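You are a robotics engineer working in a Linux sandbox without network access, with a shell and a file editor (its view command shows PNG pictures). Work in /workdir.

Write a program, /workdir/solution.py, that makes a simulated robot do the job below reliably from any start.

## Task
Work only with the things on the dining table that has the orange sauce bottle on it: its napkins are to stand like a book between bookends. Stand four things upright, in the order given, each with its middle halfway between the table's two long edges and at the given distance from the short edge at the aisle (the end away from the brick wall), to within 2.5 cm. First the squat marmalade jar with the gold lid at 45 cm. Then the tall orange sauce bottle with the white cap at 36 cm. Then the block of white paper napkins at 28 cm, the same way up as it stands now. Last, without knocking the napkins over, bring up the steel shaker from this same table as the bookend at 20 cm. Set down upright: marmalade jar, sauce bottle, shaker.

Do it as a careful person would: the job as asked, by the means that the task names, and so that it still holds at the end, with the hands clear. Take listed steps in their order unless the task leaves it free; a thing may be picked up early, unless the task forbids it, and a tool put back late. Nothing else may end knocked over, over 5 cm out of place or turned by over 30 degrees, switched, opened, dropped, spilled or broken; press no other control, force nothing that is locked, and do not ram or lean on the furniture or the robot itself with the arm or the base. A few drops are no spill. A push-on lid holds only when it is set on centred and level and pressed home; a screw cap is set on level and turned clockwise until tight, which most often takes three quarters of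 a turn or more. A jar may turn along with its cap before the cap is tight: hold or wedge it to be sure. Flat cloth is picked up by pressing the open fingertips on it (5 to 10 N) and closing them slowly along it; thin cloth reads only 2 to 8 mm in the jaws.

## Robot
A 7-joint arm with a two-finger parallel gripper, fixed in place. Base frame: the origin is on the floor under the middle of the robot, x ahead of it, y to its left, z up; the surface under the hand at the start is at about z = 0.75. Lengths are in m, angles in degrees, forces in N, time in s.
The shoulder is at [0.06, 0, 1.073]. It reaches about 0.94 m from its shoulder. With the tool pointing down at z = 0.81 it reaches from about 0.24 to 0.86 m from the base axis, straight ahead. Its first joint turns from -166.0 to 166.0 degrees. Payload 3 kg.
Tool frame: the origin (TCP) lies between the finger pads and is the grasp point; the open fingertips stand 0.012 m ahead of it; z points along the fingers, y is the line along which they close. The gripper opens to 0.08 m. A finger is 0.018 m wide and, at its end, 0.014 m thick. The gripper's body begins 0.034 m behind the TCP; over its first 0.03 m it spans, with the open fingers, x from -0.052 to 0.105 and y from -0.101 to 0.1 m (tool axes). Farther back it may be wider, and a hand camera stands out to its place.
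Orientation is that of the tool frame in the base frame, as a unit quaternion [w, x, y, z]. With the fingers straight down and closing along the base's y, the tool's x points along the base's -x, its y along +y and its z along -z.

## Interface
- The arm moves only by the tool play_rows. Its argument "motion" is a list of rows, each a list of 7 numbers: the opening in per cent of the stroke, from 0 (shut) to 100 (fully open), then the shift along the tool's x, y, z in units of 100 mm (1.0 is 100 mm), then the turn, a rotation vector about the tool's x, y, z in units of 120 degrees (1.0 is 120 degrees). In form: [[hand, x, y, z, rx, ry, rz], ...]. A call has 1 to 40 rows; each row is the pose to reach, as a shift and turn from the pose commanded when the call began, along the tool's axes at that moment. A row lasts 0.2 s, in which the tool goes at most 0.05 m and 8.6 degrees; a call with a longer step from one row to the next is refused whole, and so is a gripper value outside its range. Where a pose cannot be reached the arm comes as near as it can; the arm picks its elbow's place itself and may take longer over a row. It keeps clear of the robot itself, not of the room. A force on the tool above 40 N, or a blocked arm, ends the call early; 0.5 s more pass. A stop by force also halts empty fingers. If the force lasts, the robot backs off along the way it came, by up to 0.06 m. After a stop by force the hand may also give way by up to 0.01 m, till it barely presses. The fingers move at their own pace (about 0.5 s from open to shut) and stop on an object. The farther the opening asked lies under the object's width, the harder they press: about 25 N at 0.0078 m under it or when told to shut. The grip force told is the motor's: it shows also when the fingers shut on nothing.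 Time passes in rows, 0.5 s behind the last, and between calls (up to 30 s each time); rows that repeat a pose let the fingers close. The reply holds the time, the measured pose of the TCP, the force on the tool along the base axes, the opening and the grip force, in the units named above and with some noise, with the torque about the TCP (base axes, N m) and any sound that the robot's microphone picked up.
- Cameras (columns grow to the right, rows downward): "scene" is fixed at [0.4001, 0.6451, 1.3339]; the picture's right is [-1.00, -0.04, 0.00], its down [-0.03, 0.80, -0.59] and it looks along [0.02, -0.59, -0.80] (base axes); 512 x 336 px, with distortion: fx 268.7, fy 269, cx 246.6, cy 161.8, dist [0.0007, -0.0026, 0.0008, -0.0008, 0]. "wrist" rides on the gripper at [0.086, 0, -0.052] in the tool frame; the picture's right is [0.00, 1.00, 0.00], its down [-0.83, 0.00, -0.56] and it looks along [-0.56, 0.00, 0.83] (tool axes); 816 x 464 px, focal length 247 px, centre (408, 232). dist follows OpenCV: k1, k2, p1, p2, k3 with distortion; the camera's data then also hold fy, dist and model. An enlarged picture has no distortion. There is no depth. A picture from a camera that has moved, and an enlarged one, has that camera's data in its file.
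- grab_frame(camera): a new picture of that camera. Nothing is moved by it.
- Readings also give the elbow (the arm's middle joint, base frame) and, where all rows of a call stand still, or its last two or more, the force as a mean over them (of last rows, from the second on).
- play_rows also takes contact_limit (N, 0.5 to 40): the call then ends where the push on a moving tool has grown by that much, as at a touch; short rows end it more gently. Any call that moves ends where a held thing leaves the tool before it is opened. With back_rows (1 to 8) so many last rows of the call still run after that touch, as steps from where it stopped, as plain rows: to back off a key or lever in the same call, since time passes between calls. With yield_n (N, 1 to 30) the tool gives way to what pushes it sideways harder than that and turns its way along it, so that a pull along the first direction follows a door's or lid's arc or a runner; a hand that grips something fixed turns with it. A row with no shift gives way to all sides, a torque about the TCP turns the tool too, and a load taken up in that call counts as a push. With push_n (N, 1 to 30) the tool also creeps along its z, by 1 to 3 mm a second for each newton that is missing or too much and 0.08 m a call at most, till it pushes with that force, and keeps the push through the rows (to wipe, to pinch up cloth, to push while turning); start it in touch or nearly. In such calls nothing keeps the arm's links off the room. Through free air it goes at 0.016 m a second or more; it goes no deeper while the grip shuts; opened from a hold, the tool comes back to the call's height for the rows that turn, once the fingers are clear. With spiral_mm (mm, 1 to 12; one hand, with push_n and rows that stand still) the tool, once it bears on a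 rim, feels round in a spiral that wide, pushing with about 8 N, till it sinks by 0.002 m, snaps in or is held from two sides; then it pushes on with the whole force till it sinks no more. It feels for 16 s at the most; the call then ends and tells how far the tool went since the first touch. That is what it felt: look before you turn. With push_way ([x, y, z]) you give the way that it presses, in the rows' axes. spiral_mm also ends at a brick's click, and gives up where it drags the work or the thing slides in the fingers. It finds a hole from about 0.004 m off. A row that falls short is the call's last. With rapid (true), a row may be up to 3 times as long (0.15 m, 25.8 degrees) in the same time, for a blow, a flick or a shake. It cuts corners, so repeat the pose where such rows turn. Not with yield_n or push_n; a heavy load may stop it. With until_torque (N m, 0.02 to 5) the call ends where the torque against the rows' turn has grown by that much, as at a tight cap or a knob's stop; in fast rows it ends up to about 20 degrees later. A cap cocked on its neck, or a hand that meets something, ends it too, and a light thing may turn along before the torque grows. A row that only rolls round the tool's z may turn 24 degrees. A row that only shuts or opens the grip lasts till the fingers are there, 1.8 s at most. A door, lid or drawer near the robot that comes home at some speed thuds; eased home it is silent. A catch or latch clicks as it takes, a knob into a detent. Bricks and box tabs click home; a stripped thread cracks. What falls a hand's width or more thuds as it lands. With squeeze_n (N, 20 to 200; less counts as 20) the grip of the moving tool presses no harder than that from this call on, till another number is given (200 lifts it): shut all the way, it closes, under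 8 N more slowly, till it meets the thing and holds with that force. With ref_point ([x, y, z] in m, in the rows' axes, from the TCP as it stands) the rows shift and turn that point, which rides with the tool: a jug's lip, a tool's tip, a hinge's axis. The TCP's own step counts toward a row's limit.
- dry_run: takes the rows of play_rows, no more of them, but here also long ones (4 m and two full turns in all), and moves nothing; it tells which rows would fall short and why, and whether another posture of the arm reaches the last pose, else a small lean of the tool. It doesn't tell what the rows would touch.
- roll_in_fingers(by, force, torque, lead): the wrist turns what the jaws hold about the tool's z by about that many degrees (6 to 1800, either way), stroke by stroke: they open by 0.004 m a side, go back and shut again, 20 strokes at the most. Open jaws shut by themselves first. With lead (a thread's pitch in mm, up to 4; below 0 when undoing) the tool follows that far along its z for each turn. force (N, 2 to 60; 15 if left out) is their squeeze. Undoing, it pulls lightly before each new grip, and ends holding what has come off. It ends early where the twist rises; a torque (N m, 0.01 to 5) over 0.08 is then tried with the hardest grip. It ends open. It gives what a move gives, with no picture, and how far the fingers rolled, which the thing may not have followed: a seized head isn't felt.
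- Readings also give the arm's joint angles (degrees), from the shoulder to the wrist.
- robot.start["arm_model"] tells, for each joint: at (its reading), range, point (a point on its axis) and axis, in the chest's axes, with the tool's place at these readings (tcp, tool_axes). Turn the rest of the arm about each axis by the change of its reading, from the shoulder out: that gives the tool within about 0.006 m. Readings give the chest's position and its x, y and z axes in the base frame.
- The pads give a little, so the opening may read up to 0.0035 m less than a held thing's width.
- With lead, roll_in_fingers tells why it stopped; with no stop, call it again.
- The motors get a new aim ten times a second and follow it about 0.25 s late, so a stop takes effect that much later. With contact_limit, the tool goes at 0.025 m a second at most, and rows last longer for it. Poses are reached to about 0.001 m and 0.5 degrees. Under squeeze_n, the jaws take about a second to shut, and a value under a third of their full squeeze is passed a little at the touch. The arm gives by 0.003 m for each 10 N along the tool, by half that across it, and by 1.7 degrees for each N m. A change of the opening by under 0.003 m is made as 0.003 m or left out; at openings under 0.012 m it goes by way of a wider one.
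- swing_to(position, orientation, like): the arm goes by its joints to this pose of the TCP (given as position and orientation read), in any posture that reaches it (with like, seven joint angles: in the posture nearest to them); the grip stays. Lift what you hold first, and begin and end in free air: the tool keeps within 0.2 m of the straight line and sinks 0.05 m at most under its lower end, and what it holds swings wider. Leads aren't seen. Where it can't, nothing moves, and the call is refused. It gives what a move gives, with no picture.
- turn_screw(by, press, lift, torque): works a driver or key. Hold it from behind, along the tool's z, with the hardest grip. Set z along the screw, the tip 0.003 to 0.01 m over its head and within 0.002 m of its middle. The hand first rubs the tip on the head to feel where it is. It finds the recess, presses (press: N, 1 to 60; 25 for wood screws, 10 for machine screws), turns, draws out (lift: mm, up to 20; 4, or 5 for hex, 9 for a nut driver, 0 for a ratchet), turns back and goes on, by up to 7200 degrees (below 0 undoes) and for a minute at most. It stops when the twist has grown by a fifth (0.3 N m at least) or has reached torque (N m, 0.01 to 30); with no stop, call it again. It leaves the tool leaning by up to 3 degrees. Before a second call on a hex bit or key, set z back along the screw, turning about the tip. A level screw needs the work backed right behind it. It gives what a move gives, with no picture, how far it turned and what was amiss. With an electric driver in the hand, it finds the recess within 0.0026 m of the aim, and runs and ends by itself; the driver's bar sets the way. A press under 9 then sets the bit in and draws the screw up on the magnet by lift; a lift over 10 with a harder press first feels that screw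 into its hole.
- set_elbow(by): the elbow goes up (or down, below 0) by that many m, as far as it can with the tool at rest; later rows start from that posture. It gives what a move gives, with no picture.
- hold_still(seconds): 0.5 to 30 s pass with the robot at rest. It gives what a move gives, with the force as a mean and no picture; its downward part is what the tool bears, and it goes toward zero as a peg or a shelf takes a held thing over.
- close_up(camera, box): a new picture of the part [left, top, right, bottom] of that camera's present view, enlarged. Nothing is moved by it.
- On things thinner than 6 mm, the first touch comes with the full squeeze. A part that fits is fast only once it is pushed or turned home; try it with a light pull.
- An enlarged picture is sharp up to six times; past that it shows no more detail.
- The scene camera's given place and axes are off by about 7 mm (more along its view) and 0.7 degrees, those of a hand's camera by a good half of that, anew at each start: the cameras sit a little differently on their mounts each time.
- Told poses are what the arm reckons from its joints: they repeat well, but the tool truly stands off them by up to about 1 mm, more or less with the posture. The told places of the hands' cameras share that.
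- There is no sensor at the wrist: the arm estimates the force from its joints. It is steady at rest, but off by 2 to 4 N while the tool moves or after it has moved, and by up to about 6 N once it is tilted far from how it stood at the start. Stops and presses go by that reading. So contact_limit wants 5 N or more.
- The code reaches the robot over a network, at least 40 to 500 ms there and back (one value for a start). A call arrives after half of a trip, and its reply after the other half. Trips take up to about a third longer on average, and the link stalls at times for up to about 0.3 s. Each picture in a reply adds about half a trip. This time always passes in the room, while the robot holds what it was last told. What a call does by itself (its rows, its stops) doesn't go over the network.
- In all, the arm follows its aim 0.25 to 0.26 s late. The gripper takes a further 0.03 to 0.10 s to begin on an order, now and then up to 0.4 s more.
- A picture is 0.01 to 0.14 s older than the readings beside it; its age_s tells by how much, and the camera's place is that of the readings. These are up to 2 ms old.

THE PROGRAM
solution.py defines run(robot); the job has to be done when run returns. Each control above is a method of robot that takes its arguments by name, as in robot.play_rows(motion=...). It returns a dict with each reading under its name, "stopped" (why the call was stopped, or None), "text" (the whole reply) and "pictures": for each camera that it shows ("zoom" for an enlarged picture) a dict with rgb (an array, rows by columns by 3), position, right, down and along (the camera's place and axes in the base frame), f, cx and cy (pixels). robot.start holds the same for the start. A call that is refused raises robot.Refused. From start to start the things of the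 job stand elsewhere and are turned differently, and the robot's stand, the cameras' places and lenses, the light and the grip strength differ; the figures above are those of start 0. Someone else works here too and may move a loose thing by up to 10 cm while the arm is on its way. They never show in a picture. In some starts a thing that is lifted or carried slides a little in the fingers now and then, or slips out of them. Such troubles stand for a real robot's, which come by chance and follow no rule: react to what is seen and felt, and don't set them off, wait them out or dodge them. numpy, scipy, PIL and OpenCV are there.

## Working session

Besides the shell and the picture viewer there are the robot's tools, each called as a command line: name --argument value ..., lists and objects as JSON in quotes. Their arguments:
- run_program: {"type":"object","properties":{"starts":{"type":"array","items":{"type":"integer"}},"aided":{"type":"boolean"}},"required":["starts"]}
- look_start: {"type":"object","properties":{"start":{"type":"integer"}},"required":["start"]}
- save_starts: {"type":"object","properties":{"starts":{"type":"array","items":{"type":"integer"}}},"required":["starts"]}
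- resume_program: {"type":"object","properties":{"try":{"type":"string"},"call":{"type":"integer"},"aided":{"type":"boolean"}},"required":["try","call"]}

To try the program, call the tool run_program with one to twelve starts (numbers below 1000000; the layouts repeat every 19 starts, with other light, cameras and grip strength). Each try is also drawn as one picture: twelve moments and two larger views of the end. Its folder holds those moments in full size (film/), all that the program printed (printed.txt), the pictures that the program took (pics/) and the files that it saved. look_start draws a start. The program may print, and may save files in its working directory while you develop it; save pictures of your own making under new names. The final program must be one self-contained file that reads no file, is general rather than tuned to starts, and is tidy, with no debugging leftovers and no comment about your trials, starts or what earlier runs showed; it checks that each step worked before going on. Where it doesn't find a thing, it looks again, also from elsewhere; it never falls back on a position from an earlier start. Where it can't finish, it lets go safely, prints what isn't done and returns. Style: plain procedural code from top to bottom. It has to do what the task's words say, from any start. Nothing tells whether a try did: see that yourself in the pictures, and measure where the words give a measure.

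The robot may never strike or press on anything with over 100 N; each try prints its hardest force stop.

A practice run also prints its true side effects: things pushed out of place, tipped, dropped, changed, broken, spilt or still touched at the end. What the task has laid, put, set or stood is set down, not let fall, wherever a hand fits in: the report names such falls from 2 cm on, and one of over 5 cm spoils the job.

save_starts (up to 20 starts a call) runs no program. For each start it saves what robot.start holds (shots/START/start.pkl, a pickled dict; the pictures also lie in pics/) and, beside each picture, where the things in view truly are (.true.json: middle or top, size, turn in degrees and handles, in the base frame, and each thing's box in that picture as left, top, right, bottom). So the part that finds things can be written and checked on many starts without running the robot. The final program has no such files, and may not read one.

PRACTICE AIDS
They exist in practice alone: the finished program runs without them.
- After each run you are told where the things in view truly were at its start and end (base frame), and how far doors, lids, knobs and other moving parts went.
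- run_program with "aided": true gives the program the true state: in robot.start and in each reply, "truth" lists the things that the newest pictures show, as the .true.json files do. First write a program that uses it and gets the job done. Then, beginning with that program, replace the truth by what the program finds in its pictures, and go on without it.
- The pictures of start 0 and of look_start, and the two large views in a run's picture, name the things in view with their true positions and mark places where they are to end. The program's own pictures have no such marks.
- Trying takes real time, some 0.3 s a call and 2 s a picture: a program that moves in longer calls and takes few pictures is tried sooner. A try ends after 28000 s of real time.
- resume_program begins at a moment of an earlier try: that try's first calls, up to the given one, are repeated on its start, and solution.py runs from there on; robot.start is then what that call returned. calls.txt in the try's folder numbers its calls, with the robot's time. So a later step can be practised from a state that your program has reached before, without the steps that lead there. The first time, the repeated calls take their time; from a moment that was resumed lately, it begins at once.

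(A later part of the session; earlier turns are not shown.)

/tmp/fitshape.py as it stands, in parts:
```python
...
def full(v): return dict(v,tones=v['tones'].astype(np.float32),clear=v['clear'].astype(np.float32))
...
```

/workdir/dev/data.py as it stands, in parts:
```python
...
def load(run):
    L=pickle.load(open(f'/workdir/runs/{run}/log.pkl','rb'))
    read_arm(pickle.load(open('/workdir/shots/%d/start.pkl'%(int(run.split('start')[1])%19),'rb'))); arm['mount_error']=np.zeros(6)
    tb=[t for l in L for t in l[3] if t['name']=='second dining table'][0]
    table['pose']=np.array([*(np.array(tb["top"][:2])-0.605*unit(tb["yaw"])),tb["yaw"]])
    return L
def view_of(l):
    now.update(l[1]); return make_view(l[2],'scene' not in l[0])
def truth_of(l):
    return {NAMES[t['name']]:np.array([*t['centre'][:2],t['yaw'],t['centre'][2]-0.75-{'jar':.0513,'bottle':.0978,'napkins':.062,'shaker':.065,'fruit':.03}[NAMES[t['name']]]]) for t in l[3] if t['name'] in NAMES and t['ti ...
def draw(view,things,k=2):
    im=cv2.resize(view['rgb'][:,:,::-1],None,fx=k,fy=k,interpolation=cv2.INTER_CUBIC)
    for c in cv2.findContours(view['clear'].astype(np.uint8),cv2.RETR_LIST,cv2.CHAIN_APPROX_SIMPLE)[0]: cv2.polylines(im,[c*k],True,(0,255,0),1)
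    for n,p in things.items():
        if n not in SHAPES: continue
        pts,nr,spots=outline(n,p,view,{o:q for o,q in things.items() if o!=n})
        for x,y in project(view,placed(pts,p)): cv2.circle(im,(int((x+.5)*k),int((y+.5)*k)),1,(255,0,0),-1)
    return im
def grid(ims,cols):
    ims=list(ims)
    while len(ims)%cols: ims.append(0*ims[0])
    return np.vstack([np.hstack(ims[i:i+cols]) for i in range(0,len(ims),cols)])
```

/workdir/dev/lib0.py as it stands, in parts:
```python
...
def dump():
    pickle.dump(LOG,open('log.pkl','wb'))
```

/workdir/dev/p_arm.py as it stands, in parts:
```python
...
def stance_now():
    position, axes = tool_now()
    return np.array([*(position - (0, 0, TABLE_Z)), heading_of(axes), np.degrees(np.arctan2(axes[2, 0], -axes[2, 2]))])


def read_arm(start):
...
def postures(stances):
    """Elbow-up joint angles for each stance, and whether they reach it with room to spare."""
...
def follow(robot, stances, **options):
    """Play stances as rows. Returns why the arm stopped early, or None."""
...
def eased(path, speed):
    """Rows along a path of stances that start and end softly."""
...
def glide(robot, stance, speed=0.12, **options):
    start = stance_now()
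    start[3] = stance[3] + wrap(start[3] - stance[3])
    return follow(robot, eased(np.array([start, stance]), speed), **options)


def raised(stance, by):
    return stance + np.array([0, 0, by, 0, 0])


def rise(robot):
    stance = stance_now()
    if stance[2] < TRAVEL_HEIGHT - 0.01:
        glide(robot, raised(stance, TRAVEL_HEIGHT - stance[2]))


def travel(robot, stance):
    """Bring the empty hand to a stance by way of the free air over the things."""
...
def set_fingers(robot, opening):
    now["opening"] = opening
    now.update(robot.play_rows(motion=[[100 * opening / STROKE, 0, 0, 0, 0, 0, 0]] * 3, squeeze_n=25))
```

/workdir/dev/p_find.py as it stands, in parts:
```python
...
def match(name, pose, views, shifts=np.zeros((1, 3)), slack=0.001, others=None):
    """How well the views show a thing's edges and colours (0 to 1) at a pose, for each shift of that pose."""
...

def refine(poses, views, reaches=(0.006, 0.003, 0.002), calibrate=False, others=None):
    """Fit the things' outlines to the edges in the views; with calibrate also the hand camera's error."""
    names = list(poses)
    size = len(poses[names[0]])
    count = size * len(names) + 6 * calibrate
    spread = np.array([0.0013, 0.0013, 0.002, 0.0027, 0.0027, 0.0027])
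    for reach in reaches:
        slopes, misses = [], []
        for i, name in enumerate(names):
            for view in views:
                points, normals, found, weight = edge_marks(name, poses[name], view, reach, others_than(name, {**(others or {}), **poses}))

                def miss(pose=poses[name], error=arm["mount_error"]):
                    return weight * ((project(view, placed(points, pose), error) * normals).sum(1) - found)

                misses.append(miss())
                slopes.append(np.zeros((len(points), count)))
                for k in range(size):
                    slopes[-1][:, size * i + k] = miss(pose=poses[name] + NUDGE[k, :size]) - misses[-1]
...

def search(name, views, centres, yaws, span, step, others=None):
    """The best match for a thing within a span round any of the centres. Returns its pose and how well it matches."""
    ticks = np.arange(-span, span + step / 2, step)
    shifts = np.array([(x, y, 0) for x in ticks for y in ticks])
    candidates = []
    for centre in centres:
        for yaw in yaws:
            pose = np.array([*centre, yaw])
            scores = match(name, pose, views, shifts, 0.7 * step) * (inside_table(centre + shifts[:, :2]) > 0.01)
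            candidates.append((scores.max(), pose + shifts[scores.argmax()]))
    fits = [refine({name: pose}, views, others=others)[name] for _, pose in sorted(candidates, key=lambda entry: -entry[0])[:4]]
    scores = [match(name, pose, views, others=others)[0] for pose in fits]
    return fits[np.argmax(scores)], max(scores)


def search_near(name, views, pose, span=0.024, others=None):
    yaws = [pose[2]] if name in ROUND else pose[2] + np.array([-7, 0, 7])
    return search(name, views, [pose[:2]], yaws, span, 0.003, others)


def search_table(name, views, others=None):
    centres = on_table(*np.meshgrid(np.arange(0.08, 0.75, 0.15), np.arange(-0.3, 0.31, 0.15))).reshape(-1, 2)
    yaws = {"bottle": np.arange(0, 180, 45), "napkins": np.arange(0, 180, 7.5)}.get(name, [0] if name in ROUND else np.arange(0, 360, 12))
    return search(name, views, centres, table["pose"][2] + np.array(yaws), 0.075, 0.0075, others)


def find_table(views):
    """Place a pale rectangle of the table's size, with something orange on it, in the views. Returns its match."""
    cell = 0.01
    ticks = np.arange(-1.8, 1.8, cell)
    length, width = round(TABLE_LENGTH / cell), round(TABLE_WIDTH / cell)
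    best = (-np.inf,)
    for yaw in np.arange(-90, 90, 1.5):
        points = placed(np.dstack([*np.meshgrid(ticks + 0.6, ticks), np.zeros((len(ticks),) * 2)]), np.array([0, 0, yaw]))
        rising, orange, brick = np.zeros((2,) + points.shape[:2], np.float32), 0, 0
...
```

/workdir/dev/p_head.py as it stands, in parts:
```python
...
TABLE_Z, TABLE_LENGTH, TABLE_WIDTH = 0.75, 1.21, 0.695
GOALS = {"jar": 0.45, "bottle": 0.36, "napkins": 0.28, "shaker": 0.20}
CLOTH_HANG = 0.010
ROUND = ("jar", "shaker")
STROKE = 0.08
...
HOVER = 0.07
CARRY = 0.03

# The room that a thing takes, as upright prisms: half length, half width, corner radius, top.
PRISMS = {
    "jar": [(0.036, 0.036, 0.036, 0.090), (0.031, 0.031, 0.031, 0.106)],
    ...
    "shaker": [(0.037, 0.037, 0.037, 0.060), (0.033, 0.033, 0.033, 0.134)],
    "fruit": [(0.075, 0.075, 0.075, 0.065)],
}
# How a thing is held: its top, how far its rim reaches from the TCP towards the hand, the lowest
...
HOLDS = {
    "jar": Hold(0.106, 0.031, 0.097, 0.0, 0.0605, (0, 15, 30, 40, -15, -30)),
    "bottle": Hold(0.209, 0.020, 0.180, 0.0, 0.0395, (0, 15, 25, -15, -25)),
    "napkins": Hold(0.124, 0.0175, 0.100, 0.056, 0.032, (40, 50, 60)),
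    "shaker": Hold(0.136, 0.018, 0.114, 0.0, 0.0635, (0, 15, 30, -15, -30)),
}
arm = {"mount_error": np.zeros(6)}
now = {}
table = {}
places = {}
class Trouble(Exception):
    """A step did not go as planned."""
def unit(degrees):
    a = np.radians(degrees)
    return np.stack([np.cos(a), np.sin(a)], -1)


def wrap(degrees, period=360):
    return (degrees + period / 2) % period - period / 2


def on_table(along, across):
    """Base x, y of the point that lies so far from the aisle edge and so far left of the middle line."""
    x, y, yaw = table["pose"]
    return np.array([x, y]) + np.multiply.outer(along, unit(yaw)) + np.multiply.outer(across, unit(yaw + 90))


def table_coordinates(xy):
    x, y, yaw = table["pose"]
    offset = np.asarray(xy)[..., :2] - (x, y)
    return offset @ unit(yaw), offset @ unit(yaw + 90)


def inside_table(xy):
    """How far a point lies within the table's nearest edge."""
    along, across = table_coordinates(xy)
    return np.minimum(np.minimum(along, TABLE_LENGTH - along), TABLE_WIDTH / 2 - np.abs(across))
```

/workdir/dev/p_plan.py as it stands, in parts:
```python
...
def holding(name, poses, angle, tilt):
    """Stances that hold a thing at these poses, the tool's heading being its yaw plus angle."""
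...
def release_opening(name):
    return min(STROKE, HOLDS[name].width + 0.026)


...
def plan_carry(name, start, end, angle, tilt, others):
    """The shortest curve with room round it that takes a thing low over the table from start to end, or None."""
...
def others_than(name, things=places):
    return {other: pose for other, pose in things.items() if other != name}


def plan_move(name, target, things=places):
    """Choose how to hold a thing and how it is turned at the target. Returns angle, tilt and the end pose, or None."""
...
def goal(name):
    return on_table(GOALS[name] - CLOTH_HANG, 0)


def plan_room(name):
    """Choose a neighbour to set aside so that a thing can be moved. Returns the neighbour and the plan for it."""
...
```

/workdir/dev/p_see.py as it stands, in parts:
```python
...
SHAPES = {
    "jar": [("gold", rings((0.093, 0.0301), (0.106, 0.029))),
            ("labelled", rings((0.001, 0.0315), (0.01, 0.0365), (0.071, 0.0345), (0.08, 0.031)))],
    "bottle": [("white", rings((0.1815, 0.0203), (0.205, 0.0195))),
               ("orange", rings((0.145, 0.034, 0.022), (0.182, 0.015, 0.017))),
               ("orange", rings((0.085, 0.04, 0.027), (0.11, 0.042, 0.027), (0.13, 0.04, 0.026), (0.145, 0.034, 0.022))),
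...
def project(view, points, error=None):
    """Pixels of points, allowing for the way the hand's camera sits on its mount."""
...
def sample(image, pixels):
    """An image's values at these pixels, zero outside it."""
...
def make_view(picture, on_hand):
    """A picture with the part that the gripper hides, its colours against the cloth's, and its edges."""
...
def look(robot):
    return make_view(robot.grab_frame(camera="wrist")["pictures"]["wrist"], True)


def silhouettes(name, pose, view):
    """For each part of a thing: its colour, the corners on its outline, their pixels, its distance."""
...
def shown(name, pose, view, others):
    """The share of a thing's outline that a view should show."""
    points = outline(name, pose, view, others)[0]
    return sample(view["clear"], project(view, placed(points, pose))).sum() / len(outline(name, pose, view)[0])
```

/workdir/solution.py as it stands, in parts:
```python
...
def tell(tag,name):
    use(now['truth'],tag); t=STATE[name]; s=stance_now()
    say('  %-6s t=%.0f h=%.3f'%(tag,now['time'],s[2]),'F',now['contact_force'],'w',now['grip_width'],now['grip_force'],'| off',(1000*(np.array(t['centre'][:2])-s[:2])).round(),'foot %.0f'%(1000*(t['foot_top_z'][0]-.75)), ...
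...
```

```bash
cd /workdir; cat >> dev/p_find.py <<'EOF'


def find_fruit(views):
    """The place of the box of yellow fruit, which has to be kept clear of, or None."""
    spots = on_table(*np.meshgrid(np.arange(0.02, 0.8, 0.005), np.arange(-0.34, 0.34, 0.005)))
    points = np.dstack([spots, np.full(spots.shape[:2], TABLE_Z + 0.03)])
    yellow, seen = 0, 0
    for view in views:
        free = view["clear"].copy()
        for name, pose in others_than("fruit").items():
            for _, _, hull, _ in silhouettes(name, pose, view):
                cv2.fillConvexPoly(free, np.clip(hull, -9999, 9999).astype(np.int32), 0)
        pixels = project(view, points)
        yellow, seen = yellow + sample(free * view["colours"]["gold"], pixels), seen + sample(free, pixels)
    share = cv2.blur(yellow / np.maximum(seen, 2), (19, 19))
    return np.array([*spots.reshape(-1, 2)[share.argmax()], 0]) if share.max() > 0.15 else None


def locate(name, views):
    """Look for a thing all over the table, standing or fallen, and note where it is."""
    for shape in (name, "fallen " + name):
        places.pop(shape, None)
    for shape in (name, "fallen " + name):
        if shape in SHAPES:
            pose, score = search_table(shape, views, places)
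            if score > 0.6:
                places[shape] = pose
                return True
    return False


def sag(name, pose, view):
    """How far a held thing is seen to hang below this pose, infinite if it isn't seen there."""
    drops = np.arange(-0.004, 0.04, 0.002)
    shape = "held " + name if "held " + name in SHAPES else name
    scores = np.array([match(shape, pose - (0, 0, 0, drop), [view])[0] for drop in drops])
    return np.average(drops, weights=np.maximum(0, scores - 0.9 * scores.max())) if scores.max() > 0.35 else np.inf
EOF
cat > dev/p_main.py <<'EOF'


# ---------------------------------------------------------------- the job

def look_from(robot, outlooks):
    """Pictures from those outlooks (along, across, height, heading, tilt over the table) that the arm reaches."""
    views = []
    for along, across, height, heading, tilt in outlooks:
        stance = np.array([*on_table(along, across), height, table["pose"][2] + heading, tilt])
        if postures(stance)[1][0]:
            travel(robot, stance)
            views.append(look(robot))
    if not views:
        raise Trouble("the table is out of reach")
    return views


def survey(robot):
    """Find all the things anew; the first time, also fit the table and the hand camera's error."""
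    views = look_from(robot, OUTLOOKS)
    if not table.get("measured"):
        table["pose"] = refine({"table": table["pose"]}, views, (0.03, 0.015, 0.008))["table"]
    places.clear()
    missing = [name for name in GOALS if not locate(name, views)]
    missing = [name for name in missing if not locate(name, views)]
    if missing:
        more = look_from(robot, FURTHER_OUTLOOKS)
        missing = [name for name in missing if not locate(name, views + more) and not locate(name, more)]
        views += more
    standing = {name: pose for name, pose in places.items() if name in GOALS}
    if len(standing) > 2 and not table.get("measured"):
        places.update(refine(standing, views, (0.005, 0.003, 0.003, 0.002), calibrate=True))
        table.update(pose=refine({"table": table["pose"]}, views, (0.008, 0.008))["table"], measured=True)
    fruit = find_fruit(views)
    if fruit is not None:
        places["fruit"] = fruit
    if missing:
        raise Trouble(f"the {missing[0]} cannot be found")


def observe(robot, name, wary):
    """Correct a thing's place by a look from where the hand is. Returns how far off it was."""
    view = look(robot)
    pose, score = search_near(name, [view], places[name], 0.06, places)
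    if score < 0.55:
        raise Trouble(f"the {name} is not where it was")
    shift = np.linalg.norm((pose - places[name]) * (1, 1, 0.001))
    places[name] = pose
    for other in GOALS:
        if wary and other != name and other in places and shown(other, places[other], view, others_than(other)) > 0.7:
            pose, score = search_near(other, [view], places[other], 0.06, places)
            if score < 0.45 or np.linalg.norm((pose - places[other])[:2]) > 0.015:
                raise Trouble(f"the {other} is not where it was")
    return shift


def grips(name):
    return now["grip_force"] > 5 and abs(now["grip_width"] - HOLDS[name].width) < 0.003


def clearance(robot, name, angle, level):
    """How high over the table the held thing's foot is seen, the TCP having taken it at this level."""
    *xy, height, heading, _ = stance_now()
    pose = np.array([*(xy + HOLDS[name].offset * unit(heading)), heading - angle, height - level])
    return pose[3] - sag(name, pose, look(robot))


def carry(robot, name, angle, path):
    """Lift the gripped thing and take it along the path in short legs, for as long as it stays firm in the jaws."""
    level = path[0, 2]
    bias = np.clip(clearance(robot, name, angle, level), -0.008, 0.002)
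    stopped = glide(robot, raised(path[0], CARRY), 0.025)
    rows = eased(raised(path, CARRY), 0.025)
    for leg in np.array_split(rows, len(rows) // 6 + 1):
        if stopped or not grips(name) or clearance(robot, name, angle, level) - bias < CARRY - 0.012:
            print(f"The {name} is not firm in the jaws; it is taken anew.")
            break
        stopped = follow(robot, leg, contact_limit=7)
    for limit in (6, 9):
        if not grips(name):
            break
        stance = stance_now()
        glide(robot, raised(stance, level - 0.004 - stance[2]), 0.012, contact_limit=limit)
        if stance_now()[2] < level + 0.004 or clearance(robot, name, angle, level) - bias < 0.008:
            break


def move(robot, name, plan, wary):
    """Take a thing to where the plan ends. Returns early, with the places up to date, if it has to be planned anew."""
    angle, tilt, end = plan
    travel(robot, holding(name, places[name], angle, tilt)[0])
    if observe(robot, name, wary) > 0.01:
        return
    if glide(robot, raised(holding(name, places[name], angle, tilt)[0], HOVER)):
        raise Trouble(f"the hand met something over the {name}")
    if observe(robot, name, wary) > 0.01:
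        return
    path = plan_carry(name, places[name], end, angle, tilt, others_than(name))
    if path is None:
        return
    glide(robot, raised(path[0], HOVER))
    if glide(robot, path[0], 0.025, contact_limit=7):
        raise Trouble(f"the fingers met something on their way round the {name}")
    if match(name, places[name], [look(robot)], slack=0.002)[0] < 0.5:
        raise Trouble(f"the {name} is not between the fingers")
    set_fingers(robot, HOLDS[name].width - 0.005)
    if not grips(name):
        raise Trouble(f"the jaws missed the {name}")
    carry(robot, name, angle, path)
    *xy, _, heading, _ = stance_now()
    places[name] = np.array([*(xy + HOLDS[name].offset * unit(heading)), heading - angle])
    if not grips(name):
        glide(robot, raised(stance_now(), 0.02), 0.05)
    set_fingers(robot, release_opening(name))
    glide(robot, raised(stance_now(), HOVER), 0.06)
    set_fingers(robot, STROKE)
    observe(robot, name, wary)


def let_go(robot):
    """Open the fingers where they are and draw the hand up, clear of everything."""
    if now["opening"] < STROKE:
        set_fingers(robot, min(STROKE, now["grip_width"] + 0.026))
        glide(robot, raised(stance_now(), HOVER), 0.06)
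        set_fingers(robot, STROKE)
    rise(robot)


def done(name):
    if name not in places:
        return False
    askew = name == "napkins" and abs(wrap(places[name][2] - table["pose"][2] - 90, 180)) > 6
    return np.linalg.norm(places[name][:2] - goal(name)) < 0.009 and not askew


def run(robot):
    read_arm(robot.start)
    views = [make_view(picture, camera == "wrist") for camera, picture in robot.start["pictures"].items()]
    x, y, _, heading, _ = stance_now()
    glide(robot, np.array([x, y, 0.42, heading, 15]))
    find_table(views + [look(robot)])

    made_way_for, surveyed, troubles = {}, False, 0
    for _ in range(40):
        try:
            if not surveyed:
                survey(robot)
                surveyed, checked = True, True
            waiting = [name for name in GOALS if not done(name) and (name not in made_way_for or done(made_way_for[name]))]
            if not waiting and checked:
                break
            if not waiting:
                surveyed = False
                continue
            name, checked = waiting[0], False
            if name not in places:
                print(f"The {name} has fallen over.")
                break
            plan = plan_move(name, goal(name))
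            if plan is None:
                neighbour, plan = plan_room(name)
                made_way_for[neighbour], name = name, neighbour
            move(robot, name, plan, troubles < 4)
        except Trouble as trouble:
            print(f"Looking again: {trouble}.")
            let_go(robot)
            surveyed, troubles = False, troubles + 1
            if troubles > 8:
                break
    let_go(robot)
    for name in GOALS:
        if done(name):
            along, across = table_coordinates(places[name])
            print(f"The {name} stands {100 * (along + CLOTH_HANG):.1f} cm from the aisle, {100 * abs(across):.1f} cm off the middle line.")
        else:
            print(f"Not done: the {name} does not stand at {100 * GOALS[name]:.0f} cm.")
EOF
python - <<'EOF'
s=open('/workdir/dev/p_head.py').read()
s=s.replace('''CARRY = 0.03
''','''CARRY = 0.03
OUTLOOKS = [(0.2, 0, 0.4, 180, 25), (0.28, -0.12, 0.4, 270, 25), (0.28, 0.12, 0.4, 90, 25)]
FURTHER_OUTLOOKS = [(0.12, -0.2, 0.36, 215, 10), (0.12, 0.2, 0.36, 145, 10), (0.33, 0, 0.36, 180, 10)]
''')
s=s.replace('''    "fruit": [(0.075, 0.075, 0.075, 0.065)],
''','''    "fallen jar": [(0.055, 0.036, 0.0, 0.072)],
    "fallen bottle": [(0.111, 0.042, 0.0, 0.054)],
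    "fallen shaker": [(0.071, 0.037, 0.0, 0.074)],
    "fruit": [(0.075, 0.075, 0.075, 0.065)],
''')
open('/workdir/dev/p_head.py','w').write(s)
s=open('/workdir/dev/p_find.py').read()
s=s.replace('''    ticks = np.arange(-span, span + step / 2, step)
''','''    others = others_than(name, others or {})
    ticks = np.arange(-span, span + step / 2, step)
''')
s=s.replace('''    yaws = [pose[2]] if name in ROUND else pose[2] + np.array([-7, 0, 7])
    return search(name, views, [pose[:2]], yaws, span, 0.003, others)''','''    yaws = [pose[2]] if name in ROUND else pose[2] + np.array([-14, -7, 0, 7, 14])
    return search(name, views, [pose[:2]], yaws, span, 0.003, others)''')
s=s.replace('"bottle": np.arange(0, 180, 45)','"bottle": np.arange(0, 180, 22.5)')
open('/workdir/dev/p_find.py','w').write(s)
EOF
cat > dev/p_debug.py <<'EOF'


# ---- development logging
import pickle, sys, time
LOG = []; OUT = []
NAMES = {"orange marmalade jar": "jar", "burger sauce bottle": "bottle", "paper napkins": "napkins", "oregano shaker": "shaker", "fruit box": "fruit"}
TRUTH = {}
def _note(*a): OUT.append('%5.0f ' % now.get('time', 0) + ' '.join(str(x) for x in a))
def print(*a): _note('PRINT', *a)
def _st(): return {k: now[k] for k in ("position", "orientation", "grip_width", "time")}
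def _truth(r):
    for t in r.get('truth') or []:
        if t['name'] in NAMES: TRUTH[NAMES[t['name']]] = t
def _tr(name):
    t = TRUTH.get(name)
    if not t: return ''
    s = stance_now()
    return '| true foot %.0f tilt %d off %s' % (1000 * (t['foot_top_z'][0] - .75), t['tilt'], (1000 * (np.array(t['centre'][:2]) - s[:2] - HOLDS[name].offset * unit(s[3]))).round())
class _Robot:
    def __init__(self, robot): self.robot = robot; self.n = 0
    def __getattr__(self, key):
        value = getattr(self.robot, key)
        if key in ('start', 'Refused'): return value
        def call(**kw):
            r = value(**kw); self.n += 1; _truth(r)
            if key == 'grab_frame':
                tag = '/'.join(sys._getframe(k).f_code.co_name for k in (2, 3))
                LOG.append((tag, _st(), r['pictures'][kw['camera']], r.get('truth') or [], self.n))
            elif r['stopped']: _note('  call', self.n, 'STOP', r['stopped'][:60], r['contact_force'], 'h %.3f w %.4f' % (r['position'][2] - .75, r['grip_width']))
            return r
        return call
def _wrap(name, tell):
    inner = globals()[name]
    def outer(*a, **k):
        r = inner(*a, **k); tell(r, *a, **k); return r
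    globals()[name] = outer
def _err(n, p):
    t = TRUTH.get(n)
    return '' if not t else 'err %s' % (1000 * (p[:2] - t['centre'][:2])).round()
_wrap('clearance', lambda r, robot, name, angle, level: _note('   clr', len(LOG) - 1, 'c%d' % robot.n, name, '%.0f lift %.0f w %.1f g %.0f' % (1000 * r, 1000 * (stance_now()[2] - level), 1000 * now['grip_width'], now['grip_force']), now['contact_force'], _tr(name)))
_wrap('observe', lambda r, robot, name, wary: _note('  obs', len(LOG) - 1, 'c%d' % robot.n, name, 'shift %.0f' % (1000 * r), _err(name, places[name]), np.round(table_coordinates(places[name]), 3)))
_wrap('search_table', lambda r, name, *a: _note('  search', name, '%.2f' % r[1], _err(name, r[0])))
_wrap('search_near', lambda r, name, views, pose, *a: r[1] < 0.7 and _note('  near', len(LOG) - 1, name, '%.2f' % r[1], _err(name, r[0])))
_wrap('find_fruit', lambda r, *a: _note('  fruit', None if r is None else (np.round(table_coordinates(r), 3), _err('fruit', r)), 'table', table['pose'].round(4), 'mount', (1000 * arm['mount_error']).round(1)))
_wrap('find_table', lambda r, *a: _note('table %.0f' % r, table['pose'].round(3)))
_move = move
def move(robot, name, plan, wary):
    _note('MOVE', name, 'hd %.0f tilt %.0f' % ((places[name][2] + plan[0] - table['pose'][2]) % 360, plan[1]), np.round(table_coordinates(places[name]), 3), '->', np.round(table_coordinates(plan[2]), 3))
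    _move(robot, name, plan, wary)
_run = run
def run(robot):
    np.set_printoptions(suppress=True, linewidth=200)
    now.update(robot.start); _truth(robot.start)
    for c in robot.start['pictures']: LOG.append(("start " + c, _st(), robot.start["pictures"][c], robot.start.get("truth") or [], 0))
    try: _run(_Robot(robot))
    finally:
        for l in LOG: l[2]['rgb'] = cv2.imencode('.png', l[2]['rgb'])[1]
        pickle.dump(LOG, open('log.pkl', 'wb')); open('out.txt', 'w').write('\n'.join(OUT) + '\n')
EOF
cat > dev/build.sh <<'EOF'
cd /workdir/dev; cat p_head.py p_arm.py p_plan.py p_see.py p_find.py p_main.py > ../solution.py
[ "$1" = debug ] && cat p_debug.py >> ../solution.py
python -m py_compile ../solution.py; wc -l ../solution.py; rm -rf ../__pycache__
EOF
sh dev/build.sh debug; df -h /workdir | tail -1; du -sh runs/006_start0
cat > /tmp/t12.py <<'EOF'
exec(open('/workdir/dev/data.py').read())
for run in sys.argv[1:]:
    L=load(run); T={}
    for l in L[:6]: T.update(truth_of(l))
    views=[view_of(l) for l in L[3:6]]; places.clear(); t=time.time()
    for n in GOALS: locate(n,views)
    f=find_fruit(views)
    print(run,{n:(round(1000*float(np.linalg.norm(p[:2]-T[n][:2]))),round(float(match(n,p,views,others=others_than(n))[0]),2)) for n,p in places.items()},f is not None and np.round(table_coordinates(f),3),'fruit' in T and np.round(table_coordinates(T['fruit']),3),'%.0fs'%(time.time()-t))
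EOF
python /tmp/t12.py 005_start1 006_start0 006_start5 006_start16 006_start10 006_start2 006_start6
```

```text
945 ../solution.py
/dev/vda        252G  2.4G   79G   3% /
78M	runs/006_start0
005_start1 {'jar': (3, 0.88), 'bottle': (3, 0.83), 'napkins': (2, 0.78), 'shaker': (1, 0.86)} [0.495 0.245] [0.485 0.24 ] 10s
006_start0 {'jar': (2, 0.86), 'bottle': (1, 0.83), 'napkins': (1, 0.83), 'shaker': (1, 0.87)} [0.495 0.24 ] [0.485 0.24 ] 10s
006_start5 {'jar': (5, 0.82), 'bottle': (6, 0.73), 'napkins': (5, 0.71), 'shaker': (8, 0.78)} [0.495 0.235] [0.485 0.24 ] 10s
006_start16 {'jar': (4, 0.83), 'napkins': (1, 0.83), 'shaker': (4, 0.86)} [0.495 0.24 ] [0.485 0.24 ] 24s
006_start10 {'jar': (1, 0.84), 'bottle': (2, 0.83), 'napkins': (3, 0.86), 'shaker': (6, 0.9)} [0.495 0.245] [0.485 0.24 ] 12s
006_start2 {'jar': (1, 0.87), 'bottle': (4, 0.78), 'napkins': (1, 0.81), 'shaker': (3, 0.89)} [0.49 0.24] [0.485 0.24 ] 12s
006_start6 {'jar': (4, 0.88), 'bottle': (0, 0.82), 'napkins': (2, 0.87), 'shaker': (2, 0.84)} [0.49  0.245] [0.485 0.24 ] 12s
```

```bash
cd /workdir; cat > /tmp/t13.py <<'EOF'
exec(open('/workdir/dev/data.py').read())
L=load('006_start16'); T={}
for l in L[:6]: T.update({n:p[:3] for n,p in truth_of(l).items()})
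views=[view_of(l) for l in L[3:6]]
print([match('bottle',T['bottle'],[v],slack=0.005).round(2) for v in views],match('bottle',T['bottle'],views),search_table('bottle',views),T['bottle'])
cv2.imwrite('/tmp/v.png',grid([draw(v,T,1) for v in views],2))
EOF
python /tmp/t13.py
```

```text
[array([0.97]), array([0.92]), array([0.81])] [0.781] (array([  0.5235,   0.2707, 133.9637]), np.float64(0.3298724732216627)) [  0.518   0.284 135.   ]
```

View /tmp/v.png

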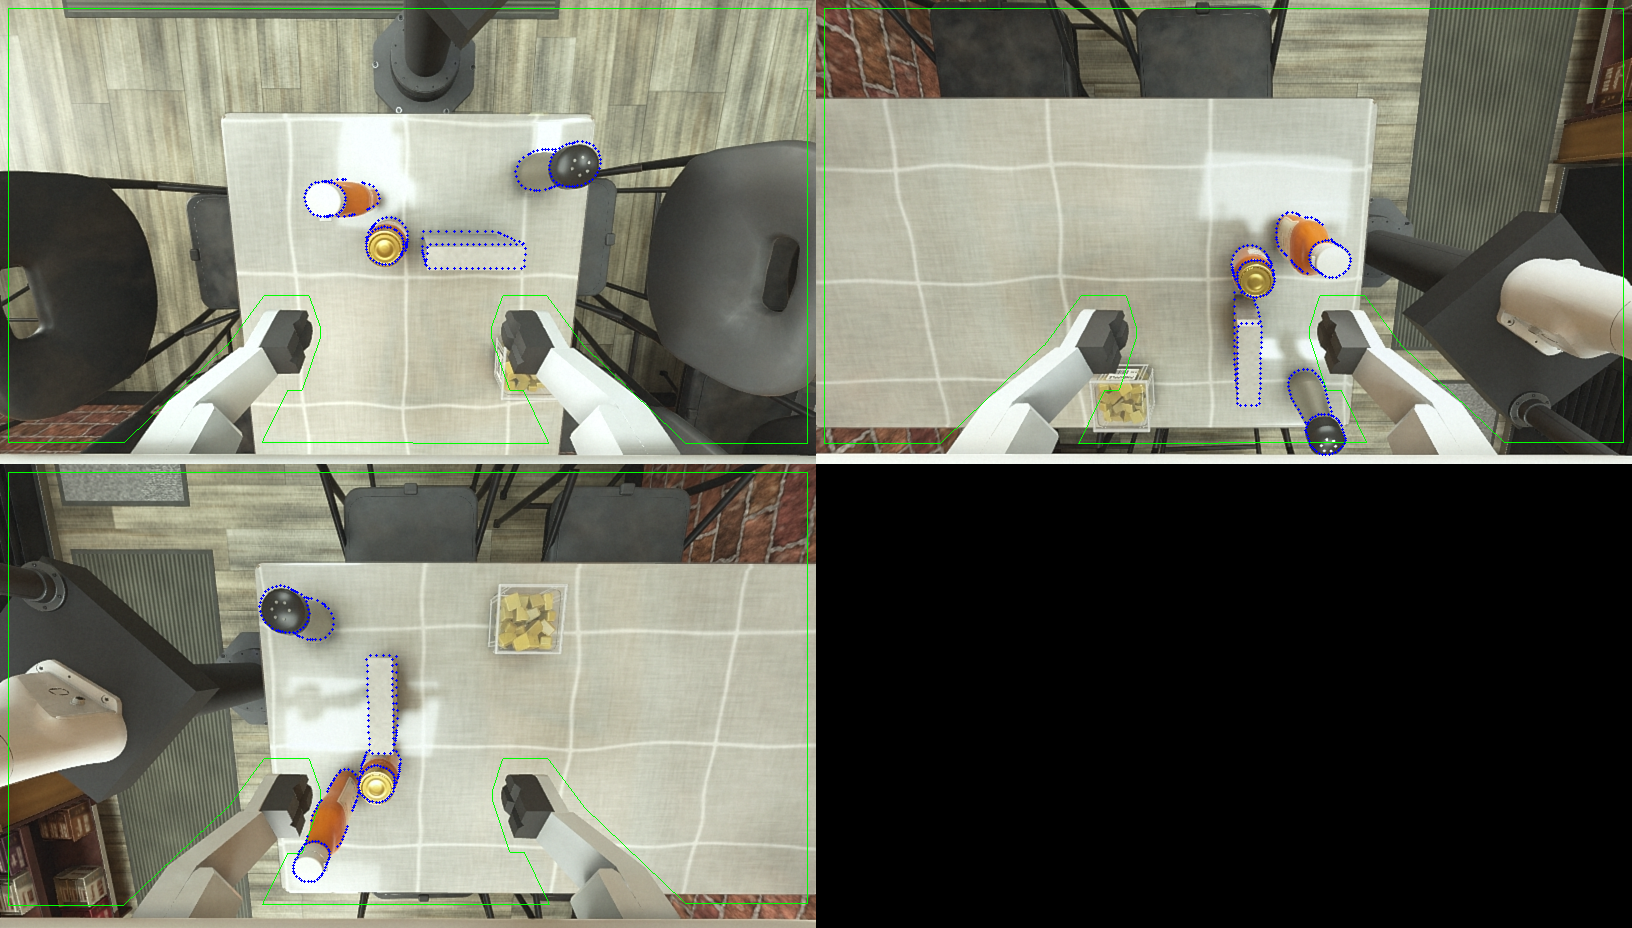

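```bash
cd /workdir; python - <<'EOF'
s=open('dev/p_find.py').read()
a=s.index('def search('); b=s.index('def find_table')
s=s[:a]+'''def candidates(name, views, poses, span, step, others=None):
    """For each of these poses the best match within a span round it, the best first."""
    ticks = np.arange(-span, span + step / 2, step)
    shifts = np.array([(x, y, 0) for x in ticks for y in ticks])
    found = []
    for pose in poses:
        scores = match(name, pose, views, shifts, 0.7 * step, others) * (inside_table(pose + shifts) > 0.01)
        found.append((scores.max(), pose + shifts[scores.argmax()]))
    return [pose for _, pose in sorted(found, key=lambda entry: -entry[0])]


def search_near(name, views, pose, span):
    """The best fit of a thing within a span round a pose. Returns its pose and how well it matches."""
    others = others_than(name)
    turns = [0] if name in ROUND else [-14, -7, 0, 7, 14]
    starts = candidates(name, views, [pose + (0, 0, turn) for turn in turns], span, 0.003)[:3]
    fits = [refine({name: start}, views)[name] for start in starts]
    return max(((fit, match(name, fit, views, others=others)[0]) for fit in fits), key=lambda entry: entry[1])


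def search_table(name, views):
    centres = on_table(*np.meshgrid(np.arange(0.08, 0.75, 0.15), np.arange(-0.3, 0.31, 0.15))).reshape(-1, 2)
    yaws = [0] if name in ROUND else {"bottle": range(0, 180, 30), "napkins": range(0, 180, 9)}.get(name, range(0, 360, 12))
    poses = [np.array([*centre, table["pose"][2] + yaw]) for centre in centres for yaw in yaws]
    starts = candidates(name, views, poses, 0.075, 0.0075)[:5]
    return max((search_near(name, views, start, 0.021) for start in starts), key=lambda entry: entry[1])


'''+s[b:]
s=s.replace('span, step, others=None):\n    """For each of these','span, step):\n    """For each of these').replace('0.7 * step, others) *','0.7 * step) *')
s=s.replace('calibrate=False, others=None):','calibrate=False):').replace('others_than(name, {**(others or {}), **poses})','others_than(name, {**places, **poses})')
s=s.replace('search_table(shape, views, places)','search_table(shape, views)')
open('dev/p_find.py','w').write(s)
s=open('dev/p_main.py').read()
s=s.replace('0.06, places)','0.06)')
open('dev/p_main.py','w').write(s)
EOF
python /tmp/t12.py 005_start1 006_start0 006_start5 006_start16 006_start10 006_start2 006_start6; sh dev/build.sh debug
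```

```text
005_start1 {'jar': (4, 0.89), 'bottle': (3, 0.83), 'napkins': (2, 0.78), 'shaker': (1, 0.86)} [0.495 0.245] [0.485 0.24 ] 11s
006_start0 {'jar': (3, 0.86), 'bottle': (1, 0.84), 'napkins': (1, 0.83), 'shaker': (1, 0.87)} [0.495 0.24 ] [0.485 0.24 ] 10s
006_start5 {'jar': (3, 0.82), 'bottle': (5, 0.76), 'napkins': (2, 0.73), 'shaker': (8, 0.78)} [0.495 0.235] [0.485 0.24 ] 10s
006_start16 {'jar': (4, 0.85), 'bottle': (2, 0.79), 'napkins': (2, 0.84), 'shaker': (4, 0.86)} [0.495 0.24 ] [0.485 0.24 ] 11s
006_start10 {'jar': (1, 0.84), 'bottle': (2, 0.83), 'napkins': (3, 0.86), 'shaker': (6, 0.89)} [0.495 0.245] [0.485 0.24 ] 11s
006_start2 {'jar': (1, 0.87), 'bottle': (4, 0.78), 'napkins': (1, 0.81), 'shaker': (3, 0.89)} [0.49 0.24] [0.485 0.24 ] 11s
006_start6 {'jar': (1, 0.9), 'bottle': (1, 0.82), 'napkins': (2, 0.87), 'shaker': (2, 0.83)} [0.49  0.245] [0.485 0.24 ] 10s
946 ../solution.py
```

run_program --starts '[2,6,23,35]' --aided true

```text
start 2: the program ran to its end; ended at 361 s after 178 calls; force stops 0; side effects: none; picture: runs/007_start2/film.png
truly, at the start (base frame, m): orange marmalade jar middle [0.603, 0.394, 0.801], turned 48.0 degrees; second dining table top [0.806, 0.636, 0.75], turned 45.0 degrees; burger sauce bottle middle [0.634, 0.197, 0.848], turned 135.0 degrees; paper napkins middle [0.486, 0.521, 0.812], turned 135.0 degrees; oregano shaker middle [0.283, 0.452, 0.815], turned 45.0 degrees
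truly, at the end (base frame, m): orange marmalade jar middle [0.684, 0.518, 0.801], turned 50.0 degrees; second dining table top [0.806, 0.636, 0.75], turned 45.0 degrees; burger sauce bottle middle [0.623, 0.455, 0.848], turned 137.0 degrees; paper napkins middle [0.566, 0.396, 0.812], turned 135.0 degrees; oregano shaker middle [0.508, 0.341, 0.815], turned 42.0 degrees; burger sauce bottle flip lid middle [0.623, 0.456, 0.95], turned to -0.0 degrees (shut 0.0, open 150.0); lid middle [0.684, 0.518, 0.849], turned 50.0 degrees; fruit box middle [0.552, 0.721, 0.78], turned 45.0 degrees
truly, parts that move: burger sauce bottle flip lid turns from 0 (shut) to 150 (open) degrees: -0 at the start, -0 to 0.2 on the way, -0 at the end

start 6: the program ran to its end; ended at 261 s after 156 calls; force stops 0; side effects: none; picture: runs/007_start6/film.png
truly, at the start (base frame, m): orange marmalade jar middle [0.623, 0.337, 0.801], turned 22.0 degrees; second dining table top [0.7, 0.672, 0.75], turned 45.0 degrees; burger sauce bottle middle [0.372, 0.256, 0.848], turned 135.0 degrees; paper napkins middle [0.435, 0.374, 0.812], turned 135.0 degrees; oregano shaker middle [0.177, 0.488, 0.815], turned 45.0 degrees; burger sauce bottle flip lid middle [0.372, 0.256, 0.95], turned to -0.0 degrees (shut 0.0, open 150.0); lid middle [0.623, 0.337, 0.849], turned 22.0 degrees
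truly, at the end (base frame, m): orange marmalade jar middle [0.578, 0.552, 0.801], turned 23.0 degrees; second dining table top [0.7, 0.672, 0.75], turned 45.0 degrees; burger sauce bottle middle [0.517, 0.488, 0.848], turned 134.0 degrees; paper napkins middle [0.46, 0.432, 0.812], turned 135.0 degrees; oregano shaker middle [0.404, 0.376, 0.815], turned 45.0 degrees; burger sauce bottle flip lid middle [0.517, 0.489, 0.95], turned to -0.0 degrees (shut 0.0, open 150.0); lid middle [0.578, 0.552, 0.849], turned 23.0 degrees; fruit box middle [0.446, 0.757, 0.78], turned 45.0 degrees
truly, parts that move: burger sauce bottle flip lid turns from 0 (shut) to 150 (open) degrees: -0 at the start, -0 to -0 on the way, -0 at the end

start 23: the program ran to its end; ended at 311 s after 170 calls; force stops 0; side effects: none; picture: runs/007_start23/film.png
truly, at the start (base frame, m): orange marmalade jar middle [0.648, 0.393, 0.801], turned -45.0 degrees; second dining table top [0.771, 0.601, 0.75], turned 45.0 degrees; burger sauce bottle middle [0.482, 0.283, 0.848], turned 135.0 degrees; paper napkins middle [0.425, 0.426, 0.812], turned 135.0 degrees; oregano shaker middle [0.248, 0.417, 0.815], turned 45.0 degrees; burger sauce bottle flip lid middle [0.482, 0.284, 0.95], turned to -0.0 degrees (shut 0.0, open 150.0); lid middle [0.648, 0.393, 0.849], turned -45.0 degrees
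truly, at the end (base frame, m): orange marmalade jar middle [0.654, 0.478, 0.801], turned -44.0 degrees; second dining table top [0.771, 0.601, 0.75], turned 45.0 degrees; burger sauce bottle middle [0.591, 0.414, 0.848], turned 134.0 degrees; paper napkins middle [0.534, 0.357, 0.812], turned 135.0 degrees; oregano shaker middle [0.476, 0.302, 0.815], turned 50.0 degrees; burger sauce bottle flip lid middle [0.591, 0.414, 0.95], turned to -0.0 degrees (shut 0.0, open 150.0); lid middle [0.654, 0.478, 0.849], turned -44.0 degrees; fruit box middle [0.516, 0.686, 0.78], turned 45.0 degrees
truly, parts that move: burger sauce bottle flip lid turns from 0 (shut) to 150 (open) degrees: -0 at the start, -0 to -0 on the way, -0 at the end

start 35: the program ran to its end; ended at 302 s after 158 calls; force stops 0; side effects: none; picture: runs/007_start35/film.png
truly, at the start (base frame, m): orange marmalade jar middle [0.53, 0.38, 0.801], turned -49.0 degrees; second dining table top [0.771, 0.672, 0.75], turned 45.0 degrees; burger sauce bottle middle [0.518, 0.284, 0.848], turned 135.0 degrees; paper napkins middle [0.44, 0.486, 0.812], turned 135.0 degrees; oregano shaker middle [0.248, 0.488, 0.815], turned 45.0 degrees; burger sauce bottle flip lid middle [0.518, 0.284, 0.95], turned to -0.0 degrees (shut 0.0, open 150.0); lid middle [0.53, 0.38, 0.849], turned -49.0 degrees
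truly, at the end (base frame, m): orange marmalade jar middle [0.652, 0.553, 0.801], turned -140.0 degrees; second dining table top [0.771, 0.672, 0.75], turned 45.0 degrees; burger sauce bottle middle [0.589, 0.489, 0.848], turned 135.0 degrees; paper napkins middle [0.533, 0.43, 0.812], turned 135.0 degrees; oregano shaker middle [0.474, 0.376, 0.815], turned 45.0 degrees; burger sauce bottle flip lid middle [0.589, 0.489, 0.95], turned to -0.0 degrees (shut 0.0, open 150.0); lid middle [0.652, 0.553, 0.849], turned -140.0 degrees; fruit box middle [0.516, 0.756, 0.78], turned 45.0 degrees
truly, parts that move: burger sauce bottle flip lid turns from 0 (shut) to 150 (open) degrees: -0 at the start, -0 to -0 on the way, -0 at the end
```

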